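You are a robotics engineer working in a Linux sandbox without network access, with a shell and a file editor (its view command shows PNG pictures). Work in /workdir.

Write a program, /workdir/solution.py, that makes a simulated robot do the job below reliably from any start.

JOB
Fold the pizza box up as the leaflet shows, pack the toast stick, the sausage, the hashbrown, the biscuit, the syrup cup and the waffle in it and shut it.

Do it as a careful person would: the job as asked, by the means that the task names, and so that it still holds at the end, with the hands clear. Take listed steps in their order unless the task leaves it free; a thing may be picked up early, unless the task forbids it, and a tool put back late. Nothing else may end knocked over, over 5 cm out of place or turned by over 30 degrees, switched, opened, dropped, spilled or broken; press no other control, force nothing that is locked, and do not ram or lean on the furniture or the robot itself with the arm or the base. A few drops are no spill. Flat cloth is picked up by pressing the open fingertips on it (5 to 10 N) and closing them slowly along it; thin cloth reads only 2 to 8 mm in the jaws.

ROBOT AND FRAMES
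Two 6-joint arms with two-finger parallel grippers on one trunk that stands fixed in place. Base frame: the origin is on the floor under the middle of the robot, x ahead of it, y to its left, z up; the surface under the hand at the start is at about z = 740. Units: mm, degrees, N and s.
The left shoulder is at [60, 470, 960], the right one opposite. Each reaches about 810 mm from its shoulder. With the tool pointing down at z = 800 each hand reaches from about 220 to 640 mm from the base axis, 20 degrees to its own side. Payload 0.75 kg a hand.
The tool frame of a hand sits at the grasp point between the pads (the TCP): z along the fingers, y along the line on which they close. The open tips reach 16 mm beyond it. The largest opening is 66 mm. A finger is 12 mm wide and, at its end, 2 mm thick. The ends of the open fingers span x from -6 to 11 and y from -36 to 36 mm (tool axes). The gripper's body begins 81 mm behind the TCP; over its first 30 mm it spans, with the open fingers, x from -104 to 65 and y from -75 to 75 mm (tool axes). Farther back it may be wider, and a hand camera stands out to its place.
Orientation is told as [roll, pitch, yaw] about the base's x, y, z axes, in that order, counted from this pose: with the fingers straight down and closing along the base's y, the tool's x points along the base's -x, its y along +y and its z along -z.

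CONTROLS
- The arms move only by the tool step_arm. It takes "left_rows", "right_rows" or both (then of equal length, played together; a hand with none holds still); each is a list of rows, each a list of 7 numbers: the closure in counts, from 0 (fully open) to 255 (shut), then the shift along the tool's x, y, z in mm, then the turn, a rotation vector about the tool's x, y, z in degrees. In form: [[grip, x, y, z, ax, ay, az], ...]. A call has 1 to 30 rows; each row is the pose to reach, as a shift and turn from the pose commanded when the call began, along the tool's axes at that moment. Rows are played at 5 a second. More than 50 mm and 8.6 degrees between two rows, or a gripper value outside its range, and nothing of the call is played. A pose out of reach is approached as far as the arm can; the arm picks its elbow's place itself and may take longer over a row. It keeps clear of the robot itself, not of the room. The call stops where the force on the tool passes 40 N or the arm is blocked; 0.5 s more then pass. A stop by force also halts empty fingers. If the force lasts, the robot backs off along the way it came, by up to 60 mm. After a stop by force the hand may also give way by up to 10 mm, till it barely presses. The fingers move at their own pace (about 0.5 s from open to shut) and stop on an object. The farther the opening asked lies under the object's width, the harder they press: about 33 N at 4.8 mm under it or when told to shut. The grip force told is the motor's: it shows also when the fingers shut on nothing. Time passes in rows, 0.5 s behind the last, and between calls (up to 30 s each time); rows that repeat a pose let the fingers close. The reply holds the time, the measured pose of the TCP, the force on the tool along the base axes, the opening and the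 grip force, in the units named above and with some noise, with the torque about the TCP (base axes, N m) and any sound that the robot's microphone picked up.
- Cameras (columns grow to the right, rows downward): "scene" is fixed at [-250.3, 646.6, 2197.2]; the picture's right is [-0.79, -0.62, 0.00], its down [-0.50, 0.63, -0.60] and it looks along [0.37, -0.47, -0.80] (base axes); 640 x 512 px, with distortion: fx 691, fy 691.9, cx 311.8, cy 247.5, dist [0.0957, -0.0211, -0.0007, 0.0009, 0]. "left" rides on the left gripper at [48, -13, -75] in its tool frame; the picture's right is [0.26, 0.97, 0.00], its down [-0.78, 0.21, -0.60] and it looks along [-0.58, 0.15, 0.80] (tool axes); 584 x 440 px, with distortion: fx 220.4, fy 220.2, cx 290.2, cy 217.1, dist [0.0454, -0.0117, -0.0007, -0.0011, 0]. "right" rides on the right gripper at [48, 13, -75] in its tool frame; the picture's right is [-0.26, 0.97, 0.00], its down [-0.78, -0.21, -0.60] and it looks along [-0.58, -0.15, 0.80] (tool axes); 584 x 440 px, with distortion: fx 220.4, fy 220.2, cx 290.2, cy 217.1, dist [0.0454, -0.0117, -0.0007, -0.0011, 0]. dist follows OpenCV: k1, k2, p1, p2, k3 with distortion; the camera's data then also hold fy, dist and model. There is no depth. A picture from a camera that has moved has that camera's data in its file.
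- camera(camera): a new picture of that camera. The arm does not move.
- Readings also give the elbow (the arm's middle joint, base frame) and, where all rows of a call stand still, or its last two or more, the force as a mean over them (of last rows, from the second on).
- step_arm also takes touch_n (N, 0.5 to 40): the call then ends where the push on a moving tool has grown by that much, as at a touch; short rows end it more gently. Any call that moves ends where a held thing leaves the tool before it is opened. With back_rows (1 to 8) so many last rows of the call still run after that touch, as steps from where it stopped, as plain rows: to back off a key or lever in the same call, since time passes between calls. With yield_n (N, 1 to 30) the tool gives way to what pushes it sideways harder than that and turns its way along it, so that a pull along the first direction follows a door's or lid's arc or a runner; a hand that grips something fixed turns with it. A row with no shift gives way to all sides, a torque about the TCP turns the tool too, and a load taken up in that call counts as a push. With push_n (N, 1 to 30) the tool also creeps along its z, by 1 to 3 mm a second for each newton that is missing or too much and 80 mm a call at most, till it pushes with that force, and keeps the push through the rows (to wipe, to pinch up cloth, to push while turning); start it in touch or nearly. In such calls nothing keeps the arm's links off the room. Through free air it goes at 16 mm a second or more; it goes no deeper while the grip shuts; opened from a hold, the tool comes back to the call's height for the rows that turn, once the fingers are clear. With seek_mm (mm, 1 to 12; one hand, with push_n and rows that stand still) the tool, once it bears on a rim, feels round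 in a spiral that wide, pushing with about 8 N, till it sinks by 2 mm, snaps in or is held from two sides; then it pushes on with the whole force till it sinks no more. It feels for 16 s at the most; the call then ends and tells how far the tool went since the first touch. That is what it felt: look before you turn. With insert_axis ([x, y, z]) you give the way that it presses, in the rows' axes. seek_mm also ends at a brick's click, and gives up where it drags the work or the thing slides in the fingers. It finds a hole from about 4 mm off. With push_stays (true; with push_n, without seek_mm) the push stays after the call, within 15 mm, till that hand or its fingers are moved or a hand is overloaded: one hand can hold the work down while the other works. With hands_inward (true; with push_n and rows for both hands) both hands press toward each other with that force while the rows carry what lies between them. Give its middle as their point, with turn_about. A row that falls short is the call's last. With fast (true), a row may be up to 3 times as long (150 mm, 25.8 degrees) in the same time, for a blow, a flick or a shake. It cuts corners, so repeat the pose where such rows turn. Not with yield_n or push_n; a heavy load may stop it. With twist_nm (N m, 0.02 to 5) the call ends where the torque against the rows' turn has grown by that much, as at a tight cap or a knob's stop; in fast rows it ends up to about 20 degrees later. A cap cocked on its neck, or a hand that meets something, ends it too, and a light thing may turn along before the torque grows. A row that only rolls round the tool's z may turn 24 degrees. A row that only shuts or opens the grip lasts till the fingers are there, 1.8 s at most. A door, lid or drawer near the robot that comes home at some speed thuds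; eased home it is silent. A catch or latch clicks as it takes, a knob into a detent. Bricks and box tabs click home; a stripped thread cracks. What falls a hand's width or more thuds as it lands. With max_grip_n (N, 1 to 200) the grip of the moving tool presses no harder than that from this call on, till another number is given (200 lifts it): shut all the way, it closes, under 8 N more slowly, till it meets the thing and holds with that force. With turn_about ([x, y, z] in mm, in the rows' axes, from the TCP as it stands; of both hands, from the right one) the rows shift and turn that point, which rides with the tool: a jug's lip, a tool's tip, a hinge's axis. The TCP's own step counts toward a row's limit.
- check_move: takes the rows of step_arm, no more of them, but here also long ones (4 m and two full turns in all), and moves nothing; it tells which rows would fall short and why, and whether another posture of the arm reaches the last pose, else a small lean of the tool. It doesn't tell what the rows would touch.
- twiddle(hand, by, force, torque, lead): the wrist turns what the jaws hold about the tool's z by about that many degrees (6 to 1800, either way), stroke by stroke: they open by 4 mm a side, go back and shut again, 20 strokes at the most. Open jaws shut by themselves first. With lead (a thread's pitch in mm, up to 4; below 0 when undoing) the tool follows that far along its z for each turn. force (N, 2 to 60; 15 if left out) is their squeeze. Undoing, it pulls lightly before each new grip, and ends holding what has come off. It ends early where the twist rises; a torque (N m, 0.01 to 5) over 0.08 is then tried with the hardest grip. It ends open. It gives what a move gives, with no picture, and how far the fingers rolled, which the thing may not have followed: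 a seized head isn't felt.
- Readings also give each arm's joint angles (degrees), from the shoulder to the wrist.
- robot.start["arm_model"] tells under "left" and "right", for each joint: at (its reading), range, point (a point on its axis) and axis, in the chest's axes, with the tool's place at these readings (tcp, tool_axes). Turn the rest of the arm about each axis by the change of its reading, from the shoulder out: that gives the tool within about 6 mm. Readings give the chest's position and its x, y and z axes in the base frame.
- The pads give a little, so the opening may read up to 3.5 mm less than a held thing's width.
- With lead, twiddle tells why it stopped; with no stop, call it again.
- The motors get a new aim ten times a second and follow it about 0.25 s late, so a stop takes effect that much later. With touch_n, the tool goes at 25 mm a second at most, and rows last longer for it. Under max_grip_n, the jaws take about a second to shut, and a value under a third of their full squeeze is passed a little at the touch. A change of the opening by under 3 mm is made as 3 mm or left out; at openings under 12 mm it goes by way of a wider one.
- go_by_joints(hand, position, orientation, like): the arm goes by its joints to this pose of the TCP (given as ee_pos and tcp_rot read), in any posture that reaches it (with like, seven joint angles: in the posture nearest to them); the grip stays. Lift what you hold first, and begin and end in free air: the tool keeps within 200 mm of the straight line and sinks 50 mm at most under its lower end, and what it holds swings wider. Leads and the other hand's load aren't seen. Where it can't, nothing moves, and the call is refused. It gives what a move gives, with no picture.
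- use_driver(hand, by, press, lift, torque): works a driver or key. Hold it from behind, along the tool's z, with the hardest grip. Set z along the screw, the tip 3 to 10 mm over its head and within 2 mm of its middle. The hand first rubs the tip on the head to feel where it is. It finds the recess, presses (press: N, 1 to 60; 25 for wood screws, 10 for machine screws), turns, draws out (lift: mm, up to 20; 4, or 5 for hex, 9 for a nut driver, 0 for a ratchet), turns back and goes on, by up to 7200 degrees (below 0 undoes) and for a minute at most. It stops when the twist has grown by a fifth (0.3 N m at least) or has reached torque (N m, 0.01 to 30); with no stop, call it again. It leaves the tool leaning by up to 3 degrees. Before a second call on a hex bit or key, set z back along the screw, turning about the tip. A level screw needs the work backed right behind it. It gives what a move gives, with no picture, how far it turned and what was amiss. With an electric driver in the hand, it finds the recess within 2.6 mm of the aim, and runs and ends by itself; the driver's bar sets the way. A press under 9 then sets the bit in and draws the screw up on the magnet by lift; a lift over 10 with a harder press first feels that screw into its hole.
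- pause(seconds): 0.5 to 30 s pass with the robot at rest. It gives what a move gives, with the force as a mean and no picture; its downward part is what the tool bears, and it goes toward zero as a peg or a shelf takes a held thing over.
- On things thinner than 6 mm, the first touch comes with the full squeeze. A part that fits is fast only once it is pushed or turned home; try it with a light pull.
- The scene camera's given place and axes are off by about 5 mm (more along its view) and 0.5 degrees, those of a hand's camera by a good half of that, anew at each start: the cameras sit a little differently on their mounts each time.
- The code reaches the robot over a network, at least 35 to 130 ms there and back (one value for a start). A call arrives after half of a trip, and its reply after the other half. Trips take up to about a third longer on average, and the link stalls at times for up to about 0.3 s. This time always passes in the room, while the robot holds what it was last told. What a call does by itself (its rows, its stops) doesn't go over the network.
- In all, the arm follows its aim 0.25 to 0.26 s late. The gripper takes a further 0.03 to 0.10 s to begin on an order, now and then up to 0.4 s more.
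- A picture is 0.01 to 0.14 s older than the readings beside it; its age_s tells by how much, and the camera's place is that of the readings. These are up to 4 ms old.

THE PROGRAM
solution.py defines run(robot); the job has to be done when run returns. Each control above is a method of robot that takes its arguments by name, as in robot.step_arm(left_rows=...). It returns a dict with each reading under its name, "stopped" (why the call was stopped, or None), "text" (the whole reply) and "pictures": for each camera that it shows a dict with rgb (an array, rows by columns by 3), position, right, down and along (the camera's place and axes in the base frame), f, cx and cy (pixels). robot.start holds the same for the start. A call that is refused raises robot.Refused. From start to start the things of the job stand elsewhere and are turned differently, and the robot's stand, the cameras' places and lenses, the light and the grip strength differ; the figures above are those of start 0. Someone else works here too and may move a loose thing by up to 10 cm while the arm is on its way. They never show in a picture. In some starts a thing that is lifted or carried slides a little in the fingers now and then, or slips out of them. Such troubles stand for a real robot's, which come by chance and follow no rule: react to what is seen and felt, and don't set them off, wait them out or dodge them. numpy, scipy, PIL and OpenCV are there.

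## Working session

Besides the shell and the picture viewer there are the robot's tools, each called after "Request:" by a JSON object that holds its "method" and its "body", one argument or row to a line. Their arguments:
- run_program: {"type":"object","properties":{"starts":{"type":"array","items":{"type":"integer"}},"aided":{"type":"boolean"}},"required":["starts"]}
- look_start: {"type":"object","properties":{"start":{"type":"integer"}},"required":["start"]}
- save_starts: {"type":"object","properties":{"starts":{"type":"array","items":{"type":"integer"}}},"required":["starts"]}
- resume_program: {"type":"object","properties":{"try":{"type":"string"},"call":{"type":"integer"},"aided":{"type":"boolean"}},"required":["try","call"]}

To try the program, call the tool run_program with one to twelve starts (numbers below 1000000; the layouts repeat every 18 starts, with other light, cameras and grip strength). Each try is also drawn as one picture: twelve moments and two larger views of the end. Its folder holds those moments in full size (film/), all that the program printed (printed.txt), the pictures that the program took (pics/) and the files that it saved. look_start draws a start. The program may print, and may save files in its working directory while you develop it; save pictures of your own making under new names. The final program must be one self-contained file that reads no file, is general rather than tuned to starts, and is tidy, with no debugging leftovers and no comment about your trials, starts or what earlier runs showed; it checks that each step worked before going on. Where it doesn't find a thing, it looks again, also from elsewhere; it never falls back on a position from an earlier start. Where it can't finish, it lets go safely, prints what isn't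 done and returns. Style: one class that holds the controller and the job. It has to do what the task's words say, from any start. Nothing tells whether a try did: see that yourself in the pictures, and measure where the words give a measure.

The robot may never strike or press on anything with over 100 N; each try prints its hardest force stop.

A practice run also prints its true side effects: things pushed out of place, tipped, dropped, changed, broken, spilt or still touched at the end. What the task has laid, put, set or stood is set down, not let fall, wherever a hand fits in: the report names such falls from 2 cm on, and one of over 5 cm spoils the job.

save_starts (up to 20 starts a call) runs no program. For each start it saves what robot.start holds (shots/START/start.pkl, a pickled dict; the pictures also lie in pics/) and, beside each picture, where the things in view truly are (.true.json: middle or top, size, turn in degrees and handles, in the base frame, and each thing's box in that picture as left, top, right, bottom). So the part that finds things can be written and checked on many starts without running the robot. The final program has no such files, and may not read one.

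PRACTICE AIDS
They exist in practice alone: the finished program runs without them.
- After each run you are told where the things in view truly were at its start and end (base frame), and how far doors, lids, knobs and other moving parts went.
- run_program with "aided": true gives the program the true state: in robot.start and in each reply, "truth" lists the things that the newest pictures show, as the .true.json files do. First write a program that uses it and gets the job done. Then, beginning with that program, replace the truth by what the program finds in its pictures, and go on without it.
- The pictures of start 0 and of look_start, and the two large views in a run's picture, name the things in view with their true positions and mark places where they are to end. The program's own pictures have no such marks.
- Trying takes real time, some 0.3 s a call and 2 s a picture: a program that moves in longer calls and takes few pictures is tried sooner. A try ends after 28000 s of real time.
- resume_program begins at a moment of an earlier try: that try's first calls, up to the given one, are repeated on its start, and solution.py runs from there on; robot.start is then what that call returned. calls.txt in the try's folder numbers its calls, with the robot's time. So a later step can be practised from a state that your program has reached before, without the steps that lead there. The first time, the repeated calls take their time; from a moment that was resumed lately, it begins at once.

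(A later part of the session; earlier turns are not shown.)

```bash
cd /workdir; ls; wc -l src/*.py exp/*.py; cat mk.sh lg.sh; cat src/a_head.py src/b_motion.py
```

```text
__pycache__
cam.py
ctl.py
exp
fit0.py
job.py
kin.py
lg.sh
mk.sh
pics
runs
shots
solution.py
src
src_old1
start0
v
  219 src/a_head.py
  215 src/b_motion.py
  187 src/c_vision.py
  180 src/d_fold.py
  125 src/z_dev.py
   42 exp/e1.py
   26 exp/e2.py
   53 exp/e3.py
   12 exp/e4.py
   30 exp/e5.py
   32 exp/e6.py
   10 exp/e7.py
   16 exp/e8.py
 1147 total
#!/bin/bash
# usage: mk.sh experiment.py [resume mark file]
cd /workdir
R=None; [ -n "$2" ] && R="'/workdir/$2'"
{ cat src/[a-x]_*.py; echo; echo "RESUME = $R"; cat src/z_dev.py; echo; cat exp/$1; } > solution.py
python3 -m py_compile solution.py
[ -n "$2" ] && python3 -c "
import pickle;print('resume at call',pickle.load(open('$2','rb'))['calls'])"
date
#!/bin/bash
cd /workdir; d=$(ls -d runs/* | tail -1); echo $d; date; cut -c1-${1:-250} $d/log.txt
"""Folds a flat pizza box blank, packs six foods into it and shuts it.

Units are mm, degrees and N. A hand's pose is that of its tip: the middle of the line
between the two fingertips. The box frame lies on the table under the middle of the box's
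floor, with y toward the front wall, x toward the far side wall and z up.
"""
import re
from collections import namedtuple

import cv2
import numpy as np
from scipy.ndimage import map_coordinates
from scipy.spatial.transform import Rotation

X, Y, Z = np.eye(3)
HANDS = ("left", "right")
TABLE = 740.0

# The arms.
SHOULDER = {"left": np.array([60.0, 470.0, 960.0]), "right": np.array([60.0, -470.0, 960.0])}
MIRROR = {"left": np.array([-1, 1, 1, -1, 1, -1]), "right": np.ones(6)}
UPPER_ARM, FOREARM, HAND_LENGTH = np.array([60.0, 0.0, 300.0]), 300.0, 199.7
JOINT_LOW = np.array([-172, -100, 24, -170, -102, -170])
JOINT_HIGH = np.array([172, 67, 174, 170, 122, 170])
STIFFNESS = np.array([5.5, 5.5, 5.5, 2.5, 2.5, 1.0])  # N m per degree
TIP = np.array([3.0, 0.0, 16.0])
DOWN = np.diag([-1.0, 1.0, -1.0])
OPEN = 66.0
TIP_THICKNESS, TIP_WIDTH = 2.3, 10.0
PIN = 22.0  # the force that pins the card to the table
STEEPEST = 47.0  # how far the hand leans with a fingertip on the table

# The blank: for each panel its parent, a point and the axis of its crease, and its outline.
CARD = 3.0


def mirrored(half):
    return half + [(-x, y) for x, y in half[::-1]]


def blank_panels():
    panels = {
        "floor": (None, (0, 0), X, mirrored([(96.5, 101.5), (96.5, -101.5)])),
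        "front": ("floor", (0, 101.5), X, mirrored([(97.8, 154.6), (97.8, 101.5)])),
        "top": ("front", (0, 154.6), X, mirrored([(92.5, 161.4), (96.5, 154.6)])),
        "inner": ("top", (0, 161.4), X, mirrored(
            [(36, 211.5), (37.5, 214.3), (68.5, 214.3), (70, 211.5), (92.5, 211.5), (92.5, 161.4)])),
        "back": ("floor", (0, -101.5), -X, mirrored([(96.5, -101.5), (96.5, -157.2)])),
        "lid": ("back", (0, -157.2), -X, mirrored([(92, -157.2), (92, -346)])),
        "flap": ("lid", (0, -346), -X, mirrored([(87, -346), (75, -391)])),
    }
    for name, s in (("far", 1), ("near", -1)):
        parts = {
            name: ("floor", (96.5, 0), -s * Y, [(96.5, 98), (149.7, 98), (149.7, -98), (96.5, -98)]),
            name + " front ear": (name, (0, 98), X, [
                (99.7, 98), (99.7, 157), (138, 157), (148, 137.5), (148, 98)]),
            name + " back ear": (name, (0, -98), -X, [
                (148, -98), (148, -140), (138, -160.3), (99.7, -160.3), (99.7, -98)]),
            name + " wing": ("lid", (92, 0), -s * Y, [
                (92, -162), (104, -166), (120, -181.5), (136, -208), (136, -323), (92, -340.5)]),
        }
        for part, (parent, (x, y), axis, outline) in parts.items():
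            panels[part] = (parent, (s * x, y), axis, [(s * a, b) for a, b in outline][::s])
    return panels


PANELS = blank_panels()
CREASES = [name for name in PANELS if name != "floor"]
SLOTS = [[(s * 35, 97.6), (s * 35, 92), (s * 71, 92), (s * 71, 97.6)][::s] for s in (1, -1)]

# Where each quantity sits in the estimator's state.
JOINTS = {"left": slice(0, 6), "right": slice(6, 12)}
MOUNT = {"left": slice(12, 15), "right": slice(15, 18)}
SCENE, BOX, WOBBLE = slice(18, 24), slice(24, 27), slice(27, 33)
FOLD = {name: 33 + i for i, name in enumerate(CREASES)}
STATE_SIZE = 33 + len(CREASES)


Crease = namedtuple("Crease", "origin out sense tilt")


class Failed(Exception):
    """A step of the job could not be done."""


def vec(*values):
    return np.array(values, float)


def unit(v):
    return v / (np.linalg.norm(v, axis=-1, keepdims=True) + 1e-12)


def turn(rotvec):
    """The rotation matrix of a rotation vector in degrees."""
    return cv2.Rodrigues(np.radians(np.asarray(rotvec, float)))[0]


def turn_of(matrix):
    return Rotation.from_matrix(matrix).as_rotvec(degrees=True)


def from_rpy(rpy):
    return Rotation.from_euler("xyz", rpy, degrees=True).as_matrix() @ DOWN


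def to_rpy(matrix):
    return Rotation.from_matrix(matrix @ DOWN).as_euler("xyz", degrees=True)


def wrap(angle, period=360.0):
    return (angle + period / 2) % period - period / 2


def lasting(angle):
    """The angle to which a crease springs back once it was bent that far."""
    return 0.56 * (angle - 13.4)


def links(hand, q):
    """The elbow, the wrist, the tip, the tool's axes and the six joint axes."""
    q = q * MIRROR[hand]
    base = turn(Z * q[0])
    fore = base @ turn(Y * (q[1] + q[2]))
    rolled = fore @ turn(Z * q[3])
    tool = rolled @ turn(Y * q[4]) @ turn(Z * q[5])
    elbow = SHOULDER[hand] + base @ turn(Y * q[1]) @ UPPER_ARM
    wrist = elbow + fore[:, 2] * FOREARM
    axes = np.array([Z, base[:, 1], base[:, 1], fore[:, 2], rolled[:, 1], tool[:, 2]])
    return elbow, wrist, wrist + tool @ (TIP + Z * HAND_LENGTH), tool, axes * MIRROR[hand][:, None]


def forward(hand, q):
    return links(hand, q)[2:4]


def inverse(hand, tip, tool, like=None):
    """Joint angles for a pose, the wrist's nearest to `like`; None beyond the arm's reach."""
    wrist = tip - tool @ (TIP + Z * HAND_LENGTH) - SHOULDER[hand]
    upper = np.linalg.norm(UPPER_ARM)
    cosine = (wrist @ wrist - upper ** 2 - FOREARM ** 2) / (2 * upper * FOREARM)
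    if abs(cosine) > 1:
        return None
    bend = np.arccos(cosine)
    lean = (np.arctan2(np.hypot(*wrist[:2]), wrist[2])
            - np.arctan2(FOREARM * np.sin(bend), upper + FOREARM * cosine))
    crook = np.arctan2(UPPER_ARM[0], UPPER_ARM[2])
    arm = np.degrees([np.arctan2(wrist[1], wrist[0]), lean - crook, bend + crook])
    m = (turn(Z * arm[0]) @ turn(Y * (arm[1] + arm[2]))).T @ tool
    roll, pitch, spin = np.degrees([np.arctan2(m[1, 2], m[0, 2]), np.arccos(np.clip(m[2, 2], -1, 1)),
                                    np.arctan2(m[2, 1], -m[2, 0])])
    ways = [np.r_[arm, roll, pitch, spin] * MIRROR[hand],
            np.r_[arm, wrap(roll + 180), -pitch, wrap(spin + 180)] * MIRROR[hand]]
    if like is None:
        return min(ways, key=lambda q: abs(q[3]))
    return min(ways, key=lambda q: np.abs(q - like)[3:].sum())


def within_limits(q, margin=0.0):
    return q is not None and bool(np.all(q > JOINT_LOW + margin) and np.all(q < JOINT_HIGH - margin))


def pixels(picture, points):
    """Where points, given in the camera's axes, lie in its picture."""
    depth = np.maximum(points[..., 2], 1e-3)
    x, y = points[..., 0] / depth, points[..., 1] / depth
    r = np.minimum(x * x + y * y, 4)
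    k1, k2, p1, p2, k3 = picture["dist"]
    gain = 1 + r * (k1 + r * (k2 + r * k3))
    return np.stack([picture["f"] * (x * gain + 2 * p1 * x * y + p2 * (r + 2 * x * x)) + picture["cx"],
                     picture["fy"] * (y * gain + p1 * (r + 2 * y * y) + 2 * p2 * x * y) + picture["cy"]], -1)


def camera_axes(picture):
    return np.array([picture["right"], picture["down"], picture["along"]], float).T


def sample(image, where):
    return map_coordinates(image, [where[..., 1], where[..., 0]], order=1, mode="nearest")


def panel_poses(state):
    """For each panel, the rotation and shift from the flat blank to the base frame."""
    x, y, yaw = state[BOX]
    poses = {"floor": (turn(Z * yaw), vec(x, y, TABLE))}
    for name in CREASES:
        parent, (px, py), axis, _ = PANELS[name]
        rotation, shift = poses[parent]
        pivot = vec(px, py, CARD / 2)
        folded = rotation @ turn(axis * state[FOLD[name]])
        poses[name] = (folded, shift + rotation @ pivot - folded @ pivot)
    return poses


def cut_edges():
    """Points along the blank's cut edges: panel, place, direction and outward normal."""
    names, places, ways = [], [], []
    outlines = [(name, PANELS[name][3]) for name in PANELS] + [("floor", slot) for slot in SLOTS]
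    for name, outline in outlines:
        for a, b in zip(outline, outline[1:] + outline[:1]):
            a, b = vec(*a, 0), vec(*b, 0)
            length = np.linalg.norm(b - a)
            if length < 9:
                continue
            way = (b - a) / length
            for s in np.linspace(3, length - 3, int(length / 5) + 1):
                beyond = a + way * s + np.cross(Z, way) * 1.0
                joined = any(cv2.pointPolygonTest(np.float32(other[3]), tuple(beyond[:2]), False) >= 0
                             for key, other in PANELS.items() if key != name)
                if not joined:
                    names.append(name)
                    places.append(a + way * s)
                    ways.append(way)
    return np.array(names), np.array(places), np.array(ways), np.cross(Z, ways)


EDGE_PANEL, EDGE_PLACE, EDGE_WAY, EDGE_OUT = cut_edges()


class PizzaBoxJob:
    """The arms' controller, the estimator of arms and box, and the job."""

    def __init__(self, robot):
        self.robot = robot
        self.reading = robot.start
        self.state = np.zeros(STATE_SIZE)
        spread = np.full(STATE_SIZE, 1e-3)
        for hand in HANDS:
            spread[JOINTS[hand]] = [0.7, 0.6, 0.6, 2.2, 2.2, 2.5]
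            spread[MOUNT[hand]] = 0.35
        spread[SCENE] = [6, 6, 8, 0.5, 0.5, 0.5]
        self.covariance = np.diag(spread ** 2)
        self.camera_shift = {hand: np.zeros(3) for hand in HANDS}
        self.command = {}
        self.aim = {}
        self.trend = {hand: np.zeros(6) for hand in HANDS}
        self.trim = {hand: np.zeros(6) for hand in HANDS}
        self.width = {hand: OPEN for hand in HANDS}
        self.force = {hand: np.zeros(3) for hand in HANDS}
        self.squeeze = 200.0
        self.carrying = False

    # ------------------------------------------------------------------ the arms

    def call(self, control, **arguments):
        reply = getattr(self.robot, control)(**arguments)
        if "left_ee_pos" in reply:
            self.reading = reply
        return reply

    def read_pose(self, hand):
        tool = from_rpy(self.reading[hand + "_tcp_rot"])
        return vec(*self.reading[hand + "_ee_pos"]) + tool @ TIP, tool

    def read_joints(self, hand):
        rough = np.delete(vec(*self.reading[hand + "_joint angles"]), 2)
        fine = inverse(hand, *self.read_pose(hand), like=rough)
        return rough if fine is None else fine

    def joints(self, hand):
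        """The true joint angles, as far as they are known."""
        return self.read_joints(hand) + self.state[JOINTS[hand]]

    def pose(self, hand):
        return forward(hand, self.joints(hand))

    def order(self, hand, tip, tool):
        """Commands a pose outright; rows count from the commanded pose, which a stop leaves unknown."""
        self.command[hand] = tip, tool
        self.call("go_by_joints", hand=hand, position=list(map(float, tip - tool @ TIP)),
                  orientation=list(map(float, to_rpy(tool))))

    def anchor(self, hand):
        self.aim[hand], self.force[hand] = self.joints(hand), np.zeros(3)
        self.order(hand, *self.read_pose(hand))

    def motor_pose(self, hand, q, force, trend):
        """The pose to command so that the soft joints, moving with that trend, are at q and exert the force."""
        elbow, wrist, tip, _, axes = links(hand, q)
        reach = np.hypot(*(wrist - SHOULDER[hand])[:2])
        sag = vec(0, 0.0024 * reach, 0.37, 0, 0, 0)
        friction = vec(0.15, 0.15 + 0.0014 * reach, 0.48, 0.2, 0.27, 0.17)
        pivots = np.array([SHOULDER[hand]] * 2 + [elbow] + [wrist] * 3)
        torque = np.cross(axes, tip - pivots) @ force / 1000
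        lead = friction * trend - sag + torque / STIFFNESS + self.trim[hand]
        return forward(hand, q - self.state[JOINTS[hand]] + lead)

    def play(self, tracks, trend=None):
        """Plays, for each hand, a list of (joint angles, opening, force), one entry a row.

        The lead that overcomes the joints' friction is taken back at the end: a joint that rests has none.
        """
        count = max(len(track) for track in tracks.values()) + 2
        poses = {}
        for hand, track in tracks.items():
            poses[hand] = []
            for k, (q, width, force) in enumerate(track + track[-1:] * (count - len(track))):
                if k < len(track):
                    self.trend[hand] = np.clip((q - self.aim[hand]) / 0.04, -1, 1) if trend is None else trend
                self.aim[hand], self.width[hand], self.force[hand] = q, width, force
                poses[hand].append((*self.motor_pose(hand, q, force, self.trend[hand] * (k <= len(track))), width))
        rows = [{hand: poses[hand][i] for hand in tracks} for i in range(count)]
        while rows:
            batch, last = [], self.command
            while rows and len(batch) < 30:
                now = rows[0]
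                parts = 1 + int(max(max(np.linalg.norm(now[h][0] - last[h][0]) / 47,
                                        np.linalg.norm(turn_of(last[h][1].T @ now[h][1])) / 8.4) for h in tracks))
                last = {h: (*self.between(last[h], now[h], 1 / parts), now[h][2]) for h in tracks}
                if any(np.linalg.norm(turn_of(self.command[h][1].T @ last[h][1])) > 150 for h in tracks):
                    break
                batch.append(last)
                rows = rows[parts == 1:]
            rows = batch[self.send(batch):] + rows

    def send(self, batch):
        """Sends one call's rows; tells how many of them were played."""
        arguments = {}
        for hand in batch[0]:
            tip, tool = self.command[hand]
            arguments[hand + "_rows"] = [
                [float(np.clip(255 * (1 - width / OPEN), 0, 255)),
                 *map(float, (p - r @ TIP - tip + tool @ TIP) @ tool), *map(float, turn_of(tool.T @ r))]
                for p, r, width in (row[hand] for row in batch)]
        reply = self.call("step_arm", max_grip_n=self.squeeze, **arguments)
        stop = reply["stopped"] or ""
        if "left the tool" in stop and not self.carrying:
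            played = int(re.search(r"row (\d+)", stop).group(1))
            for hand, (tip, tool, _) in batch[played - 1].items():
                self.order(hand, tip, tool)
            return played
        if stop or "out of reach" in reply["text"]:
            for hand in batch[0]:
                self.anchor(hand)
            raise Failed("the arm stopped short: " + (stop or "out of reach"))
        for hand in batch[0]:
            self.command[hand] = batch[-1][hand][:2]
        return len(batch)

    @staticmethod
    def between(a, b, share):
        return a[0] + (b[0] - a[0]) * share, a[1] @ turn(turn_of(a[1].T @ b[1]) * share)

    def track(self, hand, waypoints, speed, start=None):
        """Rows along straight lines through waypoints: (tip, tool[, opening[, force]])."""
        q, width, force = start or (self.aim[hand], self.width[hand], self.force[hand])
        here = forward(hand, q)
        rows = []
        for tip, tool, *rest in waypoints:
            new_width = rest[0] if rest and rest[0] is not None else width
            new_force = rest[1] if len(rest) > 1 else np.zeros(3)
            count = max(1, int(np.ceil(max(np.linalg.norm(tip - here[0]) / speed,
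                                           np.linalg.norm(turn_of(here[1].T @ tool)) / 7.5))))
            for k in range(1, count + 1):
                q = inverse(hand, *self.between(here, (tip, tool), k / count), like=q)
                if not within_limits(q):
                    raise Failed(f"the {hand} hand can't reach {np.round(tip)}")
                rows.append((q, width + (new_width - width) * k / count, force + (new_force - force) * k / count))
            here, width, force = (tip, tool), new_width, new_force
        return rows

    def move(self, hand, *waypoints, speed=35.0):
        self.play({hand: self.track(hand, waypoints, speed)})

    def settle(self, hand, tolerance=1.2, tries=4):
        """In free air, trims the command till the tip rests where it was aimed."""
        for _ in range(tries):
            if np.linalg.norm(self.pose(hand)[0] - forward(hand, self.aim[hand])[0]) < tolerance:
                break
            error = self.aim[hand] - self.joints(hand)
            away = np.abs(error) > [0.05, 0.07, 0.08, 0.2, 0.15, 0.3]
            onward = away & (np.sign(error) * self.trend[hand] > 0.9)
            self.trim[hand] += np.clip(error, -1, 1) * np.where(onward, 0.9, 0.4 * away)
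            self.play({hand: [(self.aim[hand], self.width[hand], self.force[hand])]}, np.sign(error) * away)

    def grip(self, hand, width, rows=1):
        self.play({hand: [(self.aim[hand], width, self.force[hand])] * rows})

    def strain(self, hand, poses):
        """How awkward a series of poses is for the arm: near limits, stretched, or with the wrist straight."""
        q, cost = None, 0.0
        for tip, tool, *_ in poses:
            q = inverse(hand, tip, tool, like=q)
            if not within_limits(q, 4):
                return np.inf
            room = np.minimum(q - JOINT_LOW, JOINT_HIGH - q)
            cost = max(cost, np.maximum(20 - room, 0).sum() + 2 * max(20 - abs(q[4]), 0))
        return cost + abs(inverse(hand, *poses[0][:2])[5] - self.aim[hand][5]) / 60

    def travel(self, hand, tip, tool, width=None, height=TABLE + 110):
        """Goes up to a height, over by the joints, and straight down to a pose."""
        here, axes = forward(hand, self.aim[hand])
        width = self.width[hand] if width is None else width
        rows = self.track(hand, [(here + Z * max(height - here[2], 0), axes)], 45) if here[2] < height - 5 else []
        start, opening = (rows[-1][0] if rows else self.aim[hand]), self.width[hand]
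        above = tip + Z * max(height - tip[2], 0)
        goal = inverse(hand, above, tool)
        if not within_limits(goal):
            raise Failed(f"the {hand} hand can't reach {np.round(tip)}")
        way = [forward(hand, start + (goal - start) * k / 20) for k in range(21)]
        count = 1 + int(20 * max(max(np.linalg.norm(b[0] - a[0]) / 42, np.linalg.norm(turn_of(a[1].T @ b[1])) / 7.5)
                                 for a, b in zip(way, way[1:])))
        q = start
        for k in range(1, count + 1):
            q = start + (goal - start) * k / count
            place, axes = forward(hand, q)
            lifted = inverse(hand, place + Z * max(min(height, above[2]) - place[2], 0), axes, like=q)
            rows.append((q if lifted is None else lifted, opening + (width - opening) * k / count, np.zeros(3)))
        self.play({hand: rows + self.track(hand, [(tip, tool, width)], 30, start=rows[-1])})

    def regulate(self, hand, push, sideways=0.5):
        """Trims the force asked of the joints toward a straight push down; tells how much is missing."""
        miss = vec(*self.reading[hand + "_contact_force"]) - Z * push
        miss[:2] -= np.clip(miss[:2], -2.5, 2.5)
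        self.force[hand] = self.force[hand] + miss * [sideways, sideways, 0.8]
        return -miss[2]

    def bear(self, hand, waypoints, push, speed=6.0, rows=14, sideways=0.5):
        """Goes through waypoints while a fingertip bears down with that force."""
        track = self.track(hand, waypoints, speed)
        for k in range(0, len(track), rows):
            self.play({hand: [(q, width, self.force[hand]) for q, width, _ in track[k:k + rows]]})
            missing = self.regulate(hand, push, sideways)
        return missing

    def press(self, hand, pose, push):
        """Comes down to a pose and presses till the force is there."""
        self.move(hand, (*pose, -Z * push), speed=6)
        for _ in range(6):
            if abs(self.regulate(hand, push)) < 3:
                return
            self.grip(hand, self.width[hand], rows=1)
        raise Failed(f"the {hand} hand finds nothing to press on")
```

```bash
cd /workdir; cat src/c_vision.py src/d_fold.py
```

```text
    # ------------------------------------------------------------------ seeing

    def shoot(self, name):
        """A new picture, with the joint angles and the mount of the camera that took it."""
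        picture = dict(self.call("camera", camera=name)["pictures"][name], name=name)
        if name in HANDS:
            tip, tool = self.read_pose(name)
            picture["joints"] = self.read_joints(name)
            picture["mount"] = ((picture["position"] - tip) @ tool, tool.T @ camera_axes(picture))
            picture["opening"] = self.reading[name + "_width"]
        return picture

    def camera_pose(self, picture, state=None):
        """The camera's true place and axes."""
        state = self.state if state is None else state
        name = picture["name"]
        if name == "scene":
            return picture["position"] + state[SCENE][:3], turn(state[SCENE][3:]) @ camera_axes(picture)
        tip, tool = forward(name, picture["joints"] + state[JOINTS[name]])
        tool = turn(state[WOBBLE][3:]) @ tool @ turn(state[MOUNT[name]])
        place, axes = picture["mount"]
        return tip + state[WOBBLE][:3] + tool @ (place + self.camera_shift[name]), tool @ axes

    def project(self, picture, points, state=None):
        place, axes = self.camera_pose(picture, state)
        return pixels(picture, (points - place) @ axes)

    def sight_fingers(self, pictures):
        """Finds how a hand's camera sits, from the edges of the open fingers in its pictures."""
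        lines = []
        for s in (-1, 1):
            lines += [((2.5, 33 * s, 0), (-3.5, 33 * s, 0), Z), ((-5.6, 33 * s, -4.7), (-9.6, 33 * s, -57.7), -X),
                      ((6.05, 37.6 * s, -4.7), (10.9, 46.9 * s, -27.7), Y * s)]
        points = np.concatenate([np.linspace(a, b, 8) for a, b, _ in lines])
        ways = np.repeat([unit(vec(*b) - vec(*a)) for a, b, _ in lines], 8, 0)
        outs = np.repeat([out for _, _, out in lines], 8, 0)
        first = pictures[0]
        red = np.mean([cv2.GaussianBlur(p["rgb"][..., 0].astype(np.float32), (0, 0), 0.7) for p in pictures], 0)
        place, axes = first["mount"]
        shift = vec(0, 0, -1.7)

        def seen(offset, at=points):
            return pixels(first, (at - place - offset) @ axes)

        for span in (18, 10, 5, 3):
            spot = seen(shift)
            normal = unit(seen(shift, points + ways) - spot)[:, ::-1] * [-1, 1]
            normal *= np.sign(((seen(shift, points + outs) - spot) * normal).sum(1))[:, None]
            steps = np.arange(-span - 2, span + 2.01, 0.25)
            line = sample(red, spot[:, None] + steps[:, None] * normal[:, None])
            rise = (line[:, 12:-4] - line[:, 4:-12]) / (line[:, :-16] + 30)
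            found = rise.max(1) > 0.25
            target = spot + steps[8:-8][rise.argmax(1), None] * normal
            for _ in range(5):
                miss = ((target - seen(shift)) * normal).sum(1)
                slope = np.stack([((seen(shift + d) - seen(shift)) * normal).sum(1) for d in np.eye(3)], 1)
                weight = found / (1 + (miss / max(0.5, span / 5)) ** 2)
                shift = shift + np.linalg.solve(slope.T @ (slope * weight[:, None]) + np.eye(3) / 50,
                                                slope.T @ (weight * miss) - shift / 50)
        self.camera_shift[first["name"]] = shift

    def top_view(self, picture, height, corner, size, scale):
        """The picture as seen from straight above at that height; rows run along x, columns along y."""
        x, y = np.meshgrid(*(corner[i] + np.arange(0, size[i], scale) for i in (0, 1)), indexing="ij")
        place, axes = self.camera_pose(picture)
        points = (np.stack([x, y, np.full_like(x, height)], -1) - place) @ axes
        spot = pixels(picture, points).astype(np.float32)
        spot[np.hypot(points[..., 0], points[..., 1]) > 1.8 * points[..., 2]] = -9
        return cv2.remap(picture["rgb"], spot[..., 0], spot[..., 1], cv2.INTER_LINEAR)

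    def find_blank(self, picture):
        """Finds the flat blank anywhere on the table; tells how well it matches, from 0 to 1."""
        corner, scale, half = vec(-250, -1150), 5.0, 72
        view = self.top_view(picture, TABLE + CARD, corner, (1400, 2100), scale).astype(np.float32)
        warmth = np.log((view[..., 0] + 8) / (view[..., 2] + 8))
        card = ((warmth < 0.42) & (view[..., 2] > 85)).astype(np.float32)
        wood = ((warmth > 0.55) & (view[..., 0] > 60)).astype(np.float32)
        middle = vec(0, -90, 0)
        best = (-1,)
        for yaw in range(-180, 180, 3):
            shape = np.zeros((2 * half + 1,) * 2, np.uint8)
            for *_, outline in PANELS.values():
                points = (np.c_[outline, np.zeros(len(outline))] - middle) @ turn(Z * yaw).T / scale + half
                cv2.fillPoly(shape, [np.round(points[:, 1::-1]).astype(np.int32)], 1)
            rim = cv2.dilate(shape, np.ones((7, 7))) - shape
            score = cv2.matchTemplate(card - wood, np.float32(shape / shape.sum() - 0.5 * rim / rim.sum()),
                                      cv2.TM_CCORR) / 1.5
            row, column = np.unravel_index(score.argmax(), score.shape)
            best = max(best, (score.max(), yaw, row, column))
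        score, yaw, row, column = best
        self.state[BOX] = [*(corner + (vec(row, column) + half) * scale - (turn(Z * yaw) @ middle)[:2]), yaw]
        self.forget(BOX, [15, 15, 3])
        return score

    def forget(self, where, spread):
        """Widens the doubt about a part of the state."""
        index = np.atleast_1d(np.arange(STATE_SIZE)[where])
        self.covariance[index, index] += np.square(spread)

    def edge_points(self, state, local):
        poses = panel_poses(state)
        points = np.zeros_like(local)
        for name, (rotation, shift) in poses.items():
            mine = EDGE_PANEL == name
            points[mine] = local[mine] @ rotation.T + shift
        return points

    def hidden(self, eye, points):
        """Which of the box's edge points lie behind another of its panels."""
        covered = np.zeros(len(points), bool)
        for name, (rotation, shift) in panel_poses(self.state).items():
            a, b = (eye - shift) @ rotation - Z * CARD / 2, (points - shift) @ rotation - Z * CARD / 2
            crosses = (a[2] * b[:, 2] < 0) & (np.abs(b[:, 2]) > CARD / 2 + 0.5) & (EDGE_PANEL != name)
            outline = np.float32(PANELS[name][3])
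            for i in np.flatnonzero(crosses & ~covered):
                hit = a + (b[i] - a) * a[2] / (a[2] - b[i, 2])
                covered[i] = cv2.pointPolygonTest(outline, (hit[0], hit[1]), True) > -3
        return covered

    def observe(self, picture, panels=tuple(PANELS)):
        """Corrects the state by the cut edges of these panels; returns the points that fit."""
        self.state[WOBBLE] = 0
        self.covariance[WOBBLE, :] = self.covariance[:, WOBBLE] = 0
        self.forget(WOBBLE, [0.7, 0.7, 0.7, 0.2, 0.2, 0.2])
        rgb = cv2.GaussianBlur(picture["rgb"].astype(np.float32), (0, 0), 0.7)
        blue, warmth = rgb[..., 2], np.log((rgb[..., 0] + 8) / (rgb[..., 2] + 8))
        prior, trust = self.state.copy(), np.linalg.inv(self.covariance)
        posterior = self.covariance
        for limit in (30, 20, 12, 8, 5, 3, 3):
            eye, axes = self.camera_pose(picture)
            floor = self.edge_points(self.state, EDGE_PLACE)
            up = self.edge_points(self.state, EDGE_PLACE + Z) - floor
            local = EDGE_PLACE + np.outer(((eye - floor) * up).sum(1) > 0, Z * CARD)

            def seen(state, at=local):
                return self.project(picture, self.edge_points(state, at), state)

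            spot = seen(self.state)
            normal = unit(seen(self.state, local + EDGE_WAY) - spot)[:, ::-1] * [-1, 1]
            normal *= np.sign(((seen(self.state, local + EDGE_OUT) - spot) * normal).sum(1))[:, None]
            slope = np.stack([((seen(self.state + d) - spot) * normal).sum(1) / 0.01
                              for d in np.eye(STATE_SIZE) * 0.01], 1)
            points = self.edge_points(self.state, local)
            ahead = (points - eye) @ axes
            usable = (np.isin(EDGE_PANEL, panels) & (np.hypot(ahead[:, 0], ahead[:, 1]) < 1.9 * ahead[:, 2])
                      & np.all((spot > 4) & (spot < vec(*blue.shape[::-1]) - 5), 1) & ~self.hidden(eye, points))
            doubt = np.sqrt(np.einsum("ij,jk,ik->i", slope, self.covariance, slope))
            span = np.minimum(limit, 3 + 3 * doubt)[:, None]
            steps = np.arange(-limit - 4, limit + 4.01, 0.5)
            where = spot[:, None] + steps[:, None] * normal[:, None]
            b, w = sample(blue, where), sample(warmth, where)
            steps = steps[8:-8]
            fall = b[:, 6:-10] - b[:, 10:-6]
            card_to_wood = (w[:, 2:-14] < 0.42) & (b[:, 2:-14] > 55) & (np.maximum(w[:, 13:-3], w[:, 16:]) > w[:, 2:-14] + 0.25)
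            score = fall * card_to_wood * (np.abs(steps) <= span) * (1 - 0.3 * (steps / span) ** 2)
            k, i = score[:, 1:-1].argmax(1) + 1, np.arange(len(spot))
            before, peak, after = fall[i, k - 1], fall[i, k], fall[i, k + 1]
            usable &= (score[i, k] > 12) & (peak >= before) & (peak >= after)
            miss = steps[k] + 0.25 * (before - after) / np.minimum(before - 2 * peak + after, -1e-6)
            step = np.zeros(STATE_SIZE)
            for round_ in range(6):
                noise = max(0.5, limit / (3 + 1.5 * round_))
                weight = usable * 0.2 / noise ** 2 / (1 + ((miss - slope @ step) / noise) ** 2) ** 2
                posterior = np.linalg.inv(slope.T @ (slope * weight[:, None]) + trust)
                step = posterior @ (slope.T @ (weight * miss) - trust @ (self.state - prior))
            self.state = self.state + step
        self.covariance = (posterior + posterior.T) / 2
        return usable & (np.abs(miss - slope @ step) < 1.2)

    # ------------------------------------------------------------------ the box's frame

    def at(self, x, y, z):
        """A point of the box's frame in the base frame."""
        return turn(Z * self.state[BOX][2]) @ vec(x, y, z) + vec(*self.state[BOX][:2], TABLE)

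    def way(self, x, y, z):
        return turn(Z * self.state[BOX][2]) @ vec(x, y, z)

    def local(self, point):
        return (point - self.at(0, 0, 0)) @ turn(Z * self.state[BOX][2])

    def tool(self, along, closing):
        """Tool axes with the fingers along one direction of the box's frame, closing along another."""
        z = unit(self.way(*along))
        x = unit(np.cross(self.way(*closing), z))
        return np.array([x, np.cross(z, x), z]).T


    # ------------------------------------------------------------------ folding

    def opening(self, hand="right"):
        return self.reading[hand + "_width"]

    def fingertips(self, hand, sense):
        """Where the pinning fingertip and the working one are."""
        tip, tool = self.pose(hand)
        half = tool[:, 1] * sense * self.opening(hand) / 2
        return tip - half, tip + half

    @staticmethod
    def spanning(pinning, working, down, sense):
        """The pose and opening with the fingertips at two points and the fingers about along `down`."""
        across = unit(working - pinning)
        along = unit(down - across * (down @ across))
        return ((pinning + working) / 2, np.array([np.cross(across * sense, along), across * sense, along]).T,
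                np.linalg.norm(working - pinning))

    def crease(self, name, along):
        """A crease that lies on the table, with the hand's easiest way of standing astride it."""
        parent, (x, y), axis, _ = PANELS[name]
        rotation, shift = panel_poses(self.state)[parent]
        origin = (rotation @ (vec(x, y, 0) + np.abs(axis) * along) + shift) * [1, 1, 0] + Z * TABLE
        options = [Crease(origin, unit(np.cross(Z, rotation @ axis)), sense, tilt)
                   for sense in (1, -1) for tilt in (0, 10, -10, 18, -18)]
        return min(options, key=lambda crease: abs(crease.tilt) / 3 + self.strain(
            "right", [self.astride(crease, 5, CARD, lean, 50) for lean in (-5, 10, 20, 28, 36, 45)]))

    @staticmethod
    def astride(crease, inset, height, lean, width):
        """The pose with one fingertip that far inside a crease and that high, the other outside it."""
        lean = turn(np.cross(crease.out, Z) * lean)
        across, along = lean @ crease.out, lean @ turn(crease.out * crease.tilt) @ -Z
        side = np.cross(across * crease.sense, along)
        lift = TIP_THICKNESS * max(across[2], 0) + TIP_WIDTH / 2 * abs(side[2])
        return (crease.origin - crease.out * inset + Z * (height + lift) + across * width / 2,
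                np.array([side, across * crease.sense, along]).T, width)

    def inset(self, crease):
        """How far inside the crease the pinning fingertip is."""
        return (crease.origin - self.fingertips("right", crease.sense)[0]) @ crease.out

    def touched(self, hand, height):
        """Corrects the hand's joints by a touch at which the tip was reckoned that much too high."""
        q = self.joints(hand)
        slope = np.zeros(STATE_SIZE)
        slope[JOINTS[hand]] = [(forward(hand, q + d)[0] - forward(hand, q)[0])[2] / 0.01 for d in np.eye(6) * 0.01]
        self.forget(JOINTS[hand], [0, 0.1, 0.1, 0, 0, 0])
        gain = self.covariance @ slope / (slope @ self.covariance @ slope + 0.3 ** 2)
        self.state -= gain * height
        self.covariance -= np.outer(gain, slope @ self.covariance)

    def pin(self, crease, inset):
        """Feels for the table with one fingertip and pins the card with the other; returns the lean at
        which the first just clears the table."""
        low = OPEN * np.sin(np.radians(6))
        self.move("right", self.astride(crease, inset, low + 6, -6, OPEN), speed=15)
        self.settle("right")
        self.press("right", self.astride(crease, inset, low, -6, OPEN), 12)
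        table = self.fingertips("right", crease.sense)[1][2]
        self.tell("table")
        self.bear("right", [self.astride(crease, inset, CARD, lean, OPEN) for lean in (-2.6, 0.5)], 16)
        card = self.fingertips("right", crease.sense)[0][2]
        self.tell(f"card {card - table:.2f}")
        level = np.degrees((table + 0.6 - card) / OPEN)
        self.bear("right", [self.astride(crease, inset, CARD, level, OPEN)], PIN)
        return level

    def pinned(self, crease, inset, steps, push=PIN, tighter=0.0):
        """With one fingertip pressed on the card, goes through these leans and openings."""
        self.bear("right", [(*self.astride(crease, inset, CARD, lean, width)[:2], width - tighter)
                            for lean, width in steps], push, speed=7)

    def roll(self, crease, inset, level, length, angle):
        """The outer fingertip takes the edge of the panel, which stands at that angle, and lifts it as
        the hand rolls over the pinning one. Returns the angle reached, or None after a slip."""
        def bend(lean):
            return angle + lean + np.degrees(np.arcsin(inset / length * np.sin(np.radians(lean))))

        def span(lean):
            return length * np.cos(np.radians(bend(lean) - lean)) + inset * np.cos(np.radians(lean))

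        self.squeeze = 7.0
        self.bear("right", [(*self.astride(crease, inset, CARD, level, span(0))[:2], span(0) - 6)], PIN)
        self.tell("pinch")
        slack = self.opening() - span(0)
        self.bear("right", [(*self.astride(crease, inset, CARD, lean, span(lean) + slack)[:2], span(lean) + slack - 6)
                            for lean in np.r_[level + 1, level + 2.5, np.linspace(4, STEEPEST, 7)]], PIN, speed=60)
        self.peek(f"rolled {bend(STEEPEST):.0f} {span(STEEPEST) + slack:.1f}")
        return bend(STEEPEST) if self.reading["right_gripper_force"] > 2 else None

    def step_in(self, crease, inset, lean, length, angle):
        """Lets the panel spring back to that angle, and pins the card as far from its crease as the
        open jaws allow. Returns the crease where it then lies, and the fingertip's distance from it."""
        crease = crease._replace(origin=crease.origin + crease.out * (inset - self.inset(crease)))
        upright = min(lean, 20)
        self.pinned(crease, inset, [((lean + upright) / 2, (self.opening() + OPEN) / 2), (upright, OPEN)])
        self.tell("let go")
        reach = length * np.cos(np.radians(angle)) + CARD / 2 * np.sin(np.radians(angle))
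        new = min(OPEN - reach, length + 2)
        crease = crease._replace(origin=crease.origin - crease.out * 2.5 * (new < length))
        self.move("right", self.astride(crease, inset, 9, upright / 2, OPEN), self.astride(crease, inset, 9, 0, OPEN),
                  self.astride(crease, new, 8, 0, OPEN), speed=10)
        self.press("right", self.astride(crease, new, CARD, 0, OPEN), PIN)
        self.tell(f"stepped {new:.0f}")
        return crease._replace(origin=crease.origin + crease.out * (new - self.inset(crease))), new

    @staticmethod
    def reaching(inset, radius, angle):
        """The lean and opening that put the outer fingertip on a panel at that radius and angle."""
        a = np.radians(angle)
        out = inset + TIP_THICKNESS + radius * np.cos(a) + CARD / 2 * np.sin(a)
        up = radius * np.sin(a) - CARD / 2 * (1 + np.cos(a))
        return np.degrees(np.arctan2(up, out)), np.hypot(out, up) - TIP_THICKNESS

    def stand_up(self, name, along, length, most):
        """Raises a flat panel in stages and bends it over that far, so that it springs back to about upright."""
        crease = self.crease(name, along)
        self.travel("right", *self.astride(crease, OPEN - length - 5, 25, -6, OPEN))
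        level = self.pin(crease, OPEN - length - 5)
        inset, angle = self.inset(crease), 0.0
        for _ in range(4):
            reached = self.roll(crease, inset, level, length, angle)
            angle = max(angle, lasting(reached or 28))
            crease, inset = self.step_in(crease, inset, STEEPEST, length, angle)
            level = 0.0
            if angle > 38:
                break
        else:
            raise Failed("the panel's edge slipped")
        self.squeeze = 12.0
        self.pinned(crease, inset, [(0, inset + 1.5), (30, inset * 0.87 + 1.5)], tighter=2)
        self.peek("leant")
        crease, inset = self.step_in(crease, inset, 30, length, lasting(118))
        self.squeeze = 20.0
        way = [self.reaching(inset, 0.6 * length, a) for a in np.linspace(80, most, 6)]
        self.pinned(crease, inset, way + way[-1:], 24, tighter=2)
        self.peek("swept")
        self.pinned(crease, inset, way[-2:0:-1] + [(0, OPEN)])
        self.peek("back up")
        self.move("right", self.astride(crease, inset, 10, 0, OPEN), self.astride(crease, 30, 16, 0, OPEN),
                  self.astride(crease, 30, 85, 0, OPEN), speed=15)
        self.state[FOLD[name]] = lasting(most)
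        self.forget(FOLD[name], 4)
        self.forget(BOX, [6, 6, 2])

    def fold_ear(self, side, end):
        """One fingertip pins the floor in the corner while the other sweeps the ear round."""
        name = f"{side} {end} ear"
        s, e = (1 if side == "far" else -1), (1 if end == "front" else -1)
        pinning = self.at(s * 80, e * 64, CARD)
        slant = 90 - self.state[FOLD[side]]

        def poses(sense):
            for angle, radius, share in ((-25, 17, 1), (20, 19, 1), (55, 22, 0.6), (90, 25, 0.3), (120, 28, 0), (145, 30, 0)):
                a = np.radians(angle)
                point = self.at(s * (97.5 - radius * np.sin(a)), e * (98 + radius * np.cos(a)), CARD + 3)
                normal = self.way(s * np.cos(a), e * np.sin(a), 0)
                point = point + normal * (CARD / 2 + 7 * abs(np.cross(unit(point - pinning), normal)[2]))
                yield self.spanning(pinning, point, turn(self.way(0, s, 0) * slant * share) @ -Z, sense)

        sweep = min((list(poses(sense)) for sense in (1, -1)), key=lambda way: self.strain("right", way))
        tip, tool, width = sweep[0]
        self.travel("right", tip - tool[:, 2] * 70, tool, width)
        self.move("right", (tip - tool[:, 2] * 8, tool), speed=15)
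        self.tell("beside ear")
        self.press("right", sweep[0], 16)
        self.squeeze = 20.0
        self.bear("right", sweep[1:], 16, speed=8)
        self.peek("ear over")
        tip, tool, width = sweep[-2]
        self.bear("right", [sweep[-2], self.spanning(pinning, pinning + (tip - pinning) * 52 / width * 2, -Z, np.sign((tip - pinning) @ tool[:, 1]))], 16, speed=8)
        tip, tool = forward("right", self.aim["right"])
        self.move("right", (tip + Z * 10, tool), (tip + Z * 75, tool), speed=15)
        self.peek("ear done")
        self.state[FOLD[name]] = 72
        self.forget(FOLD[name], 6)
        self.forget(BOX, [3, 3, 1])
```

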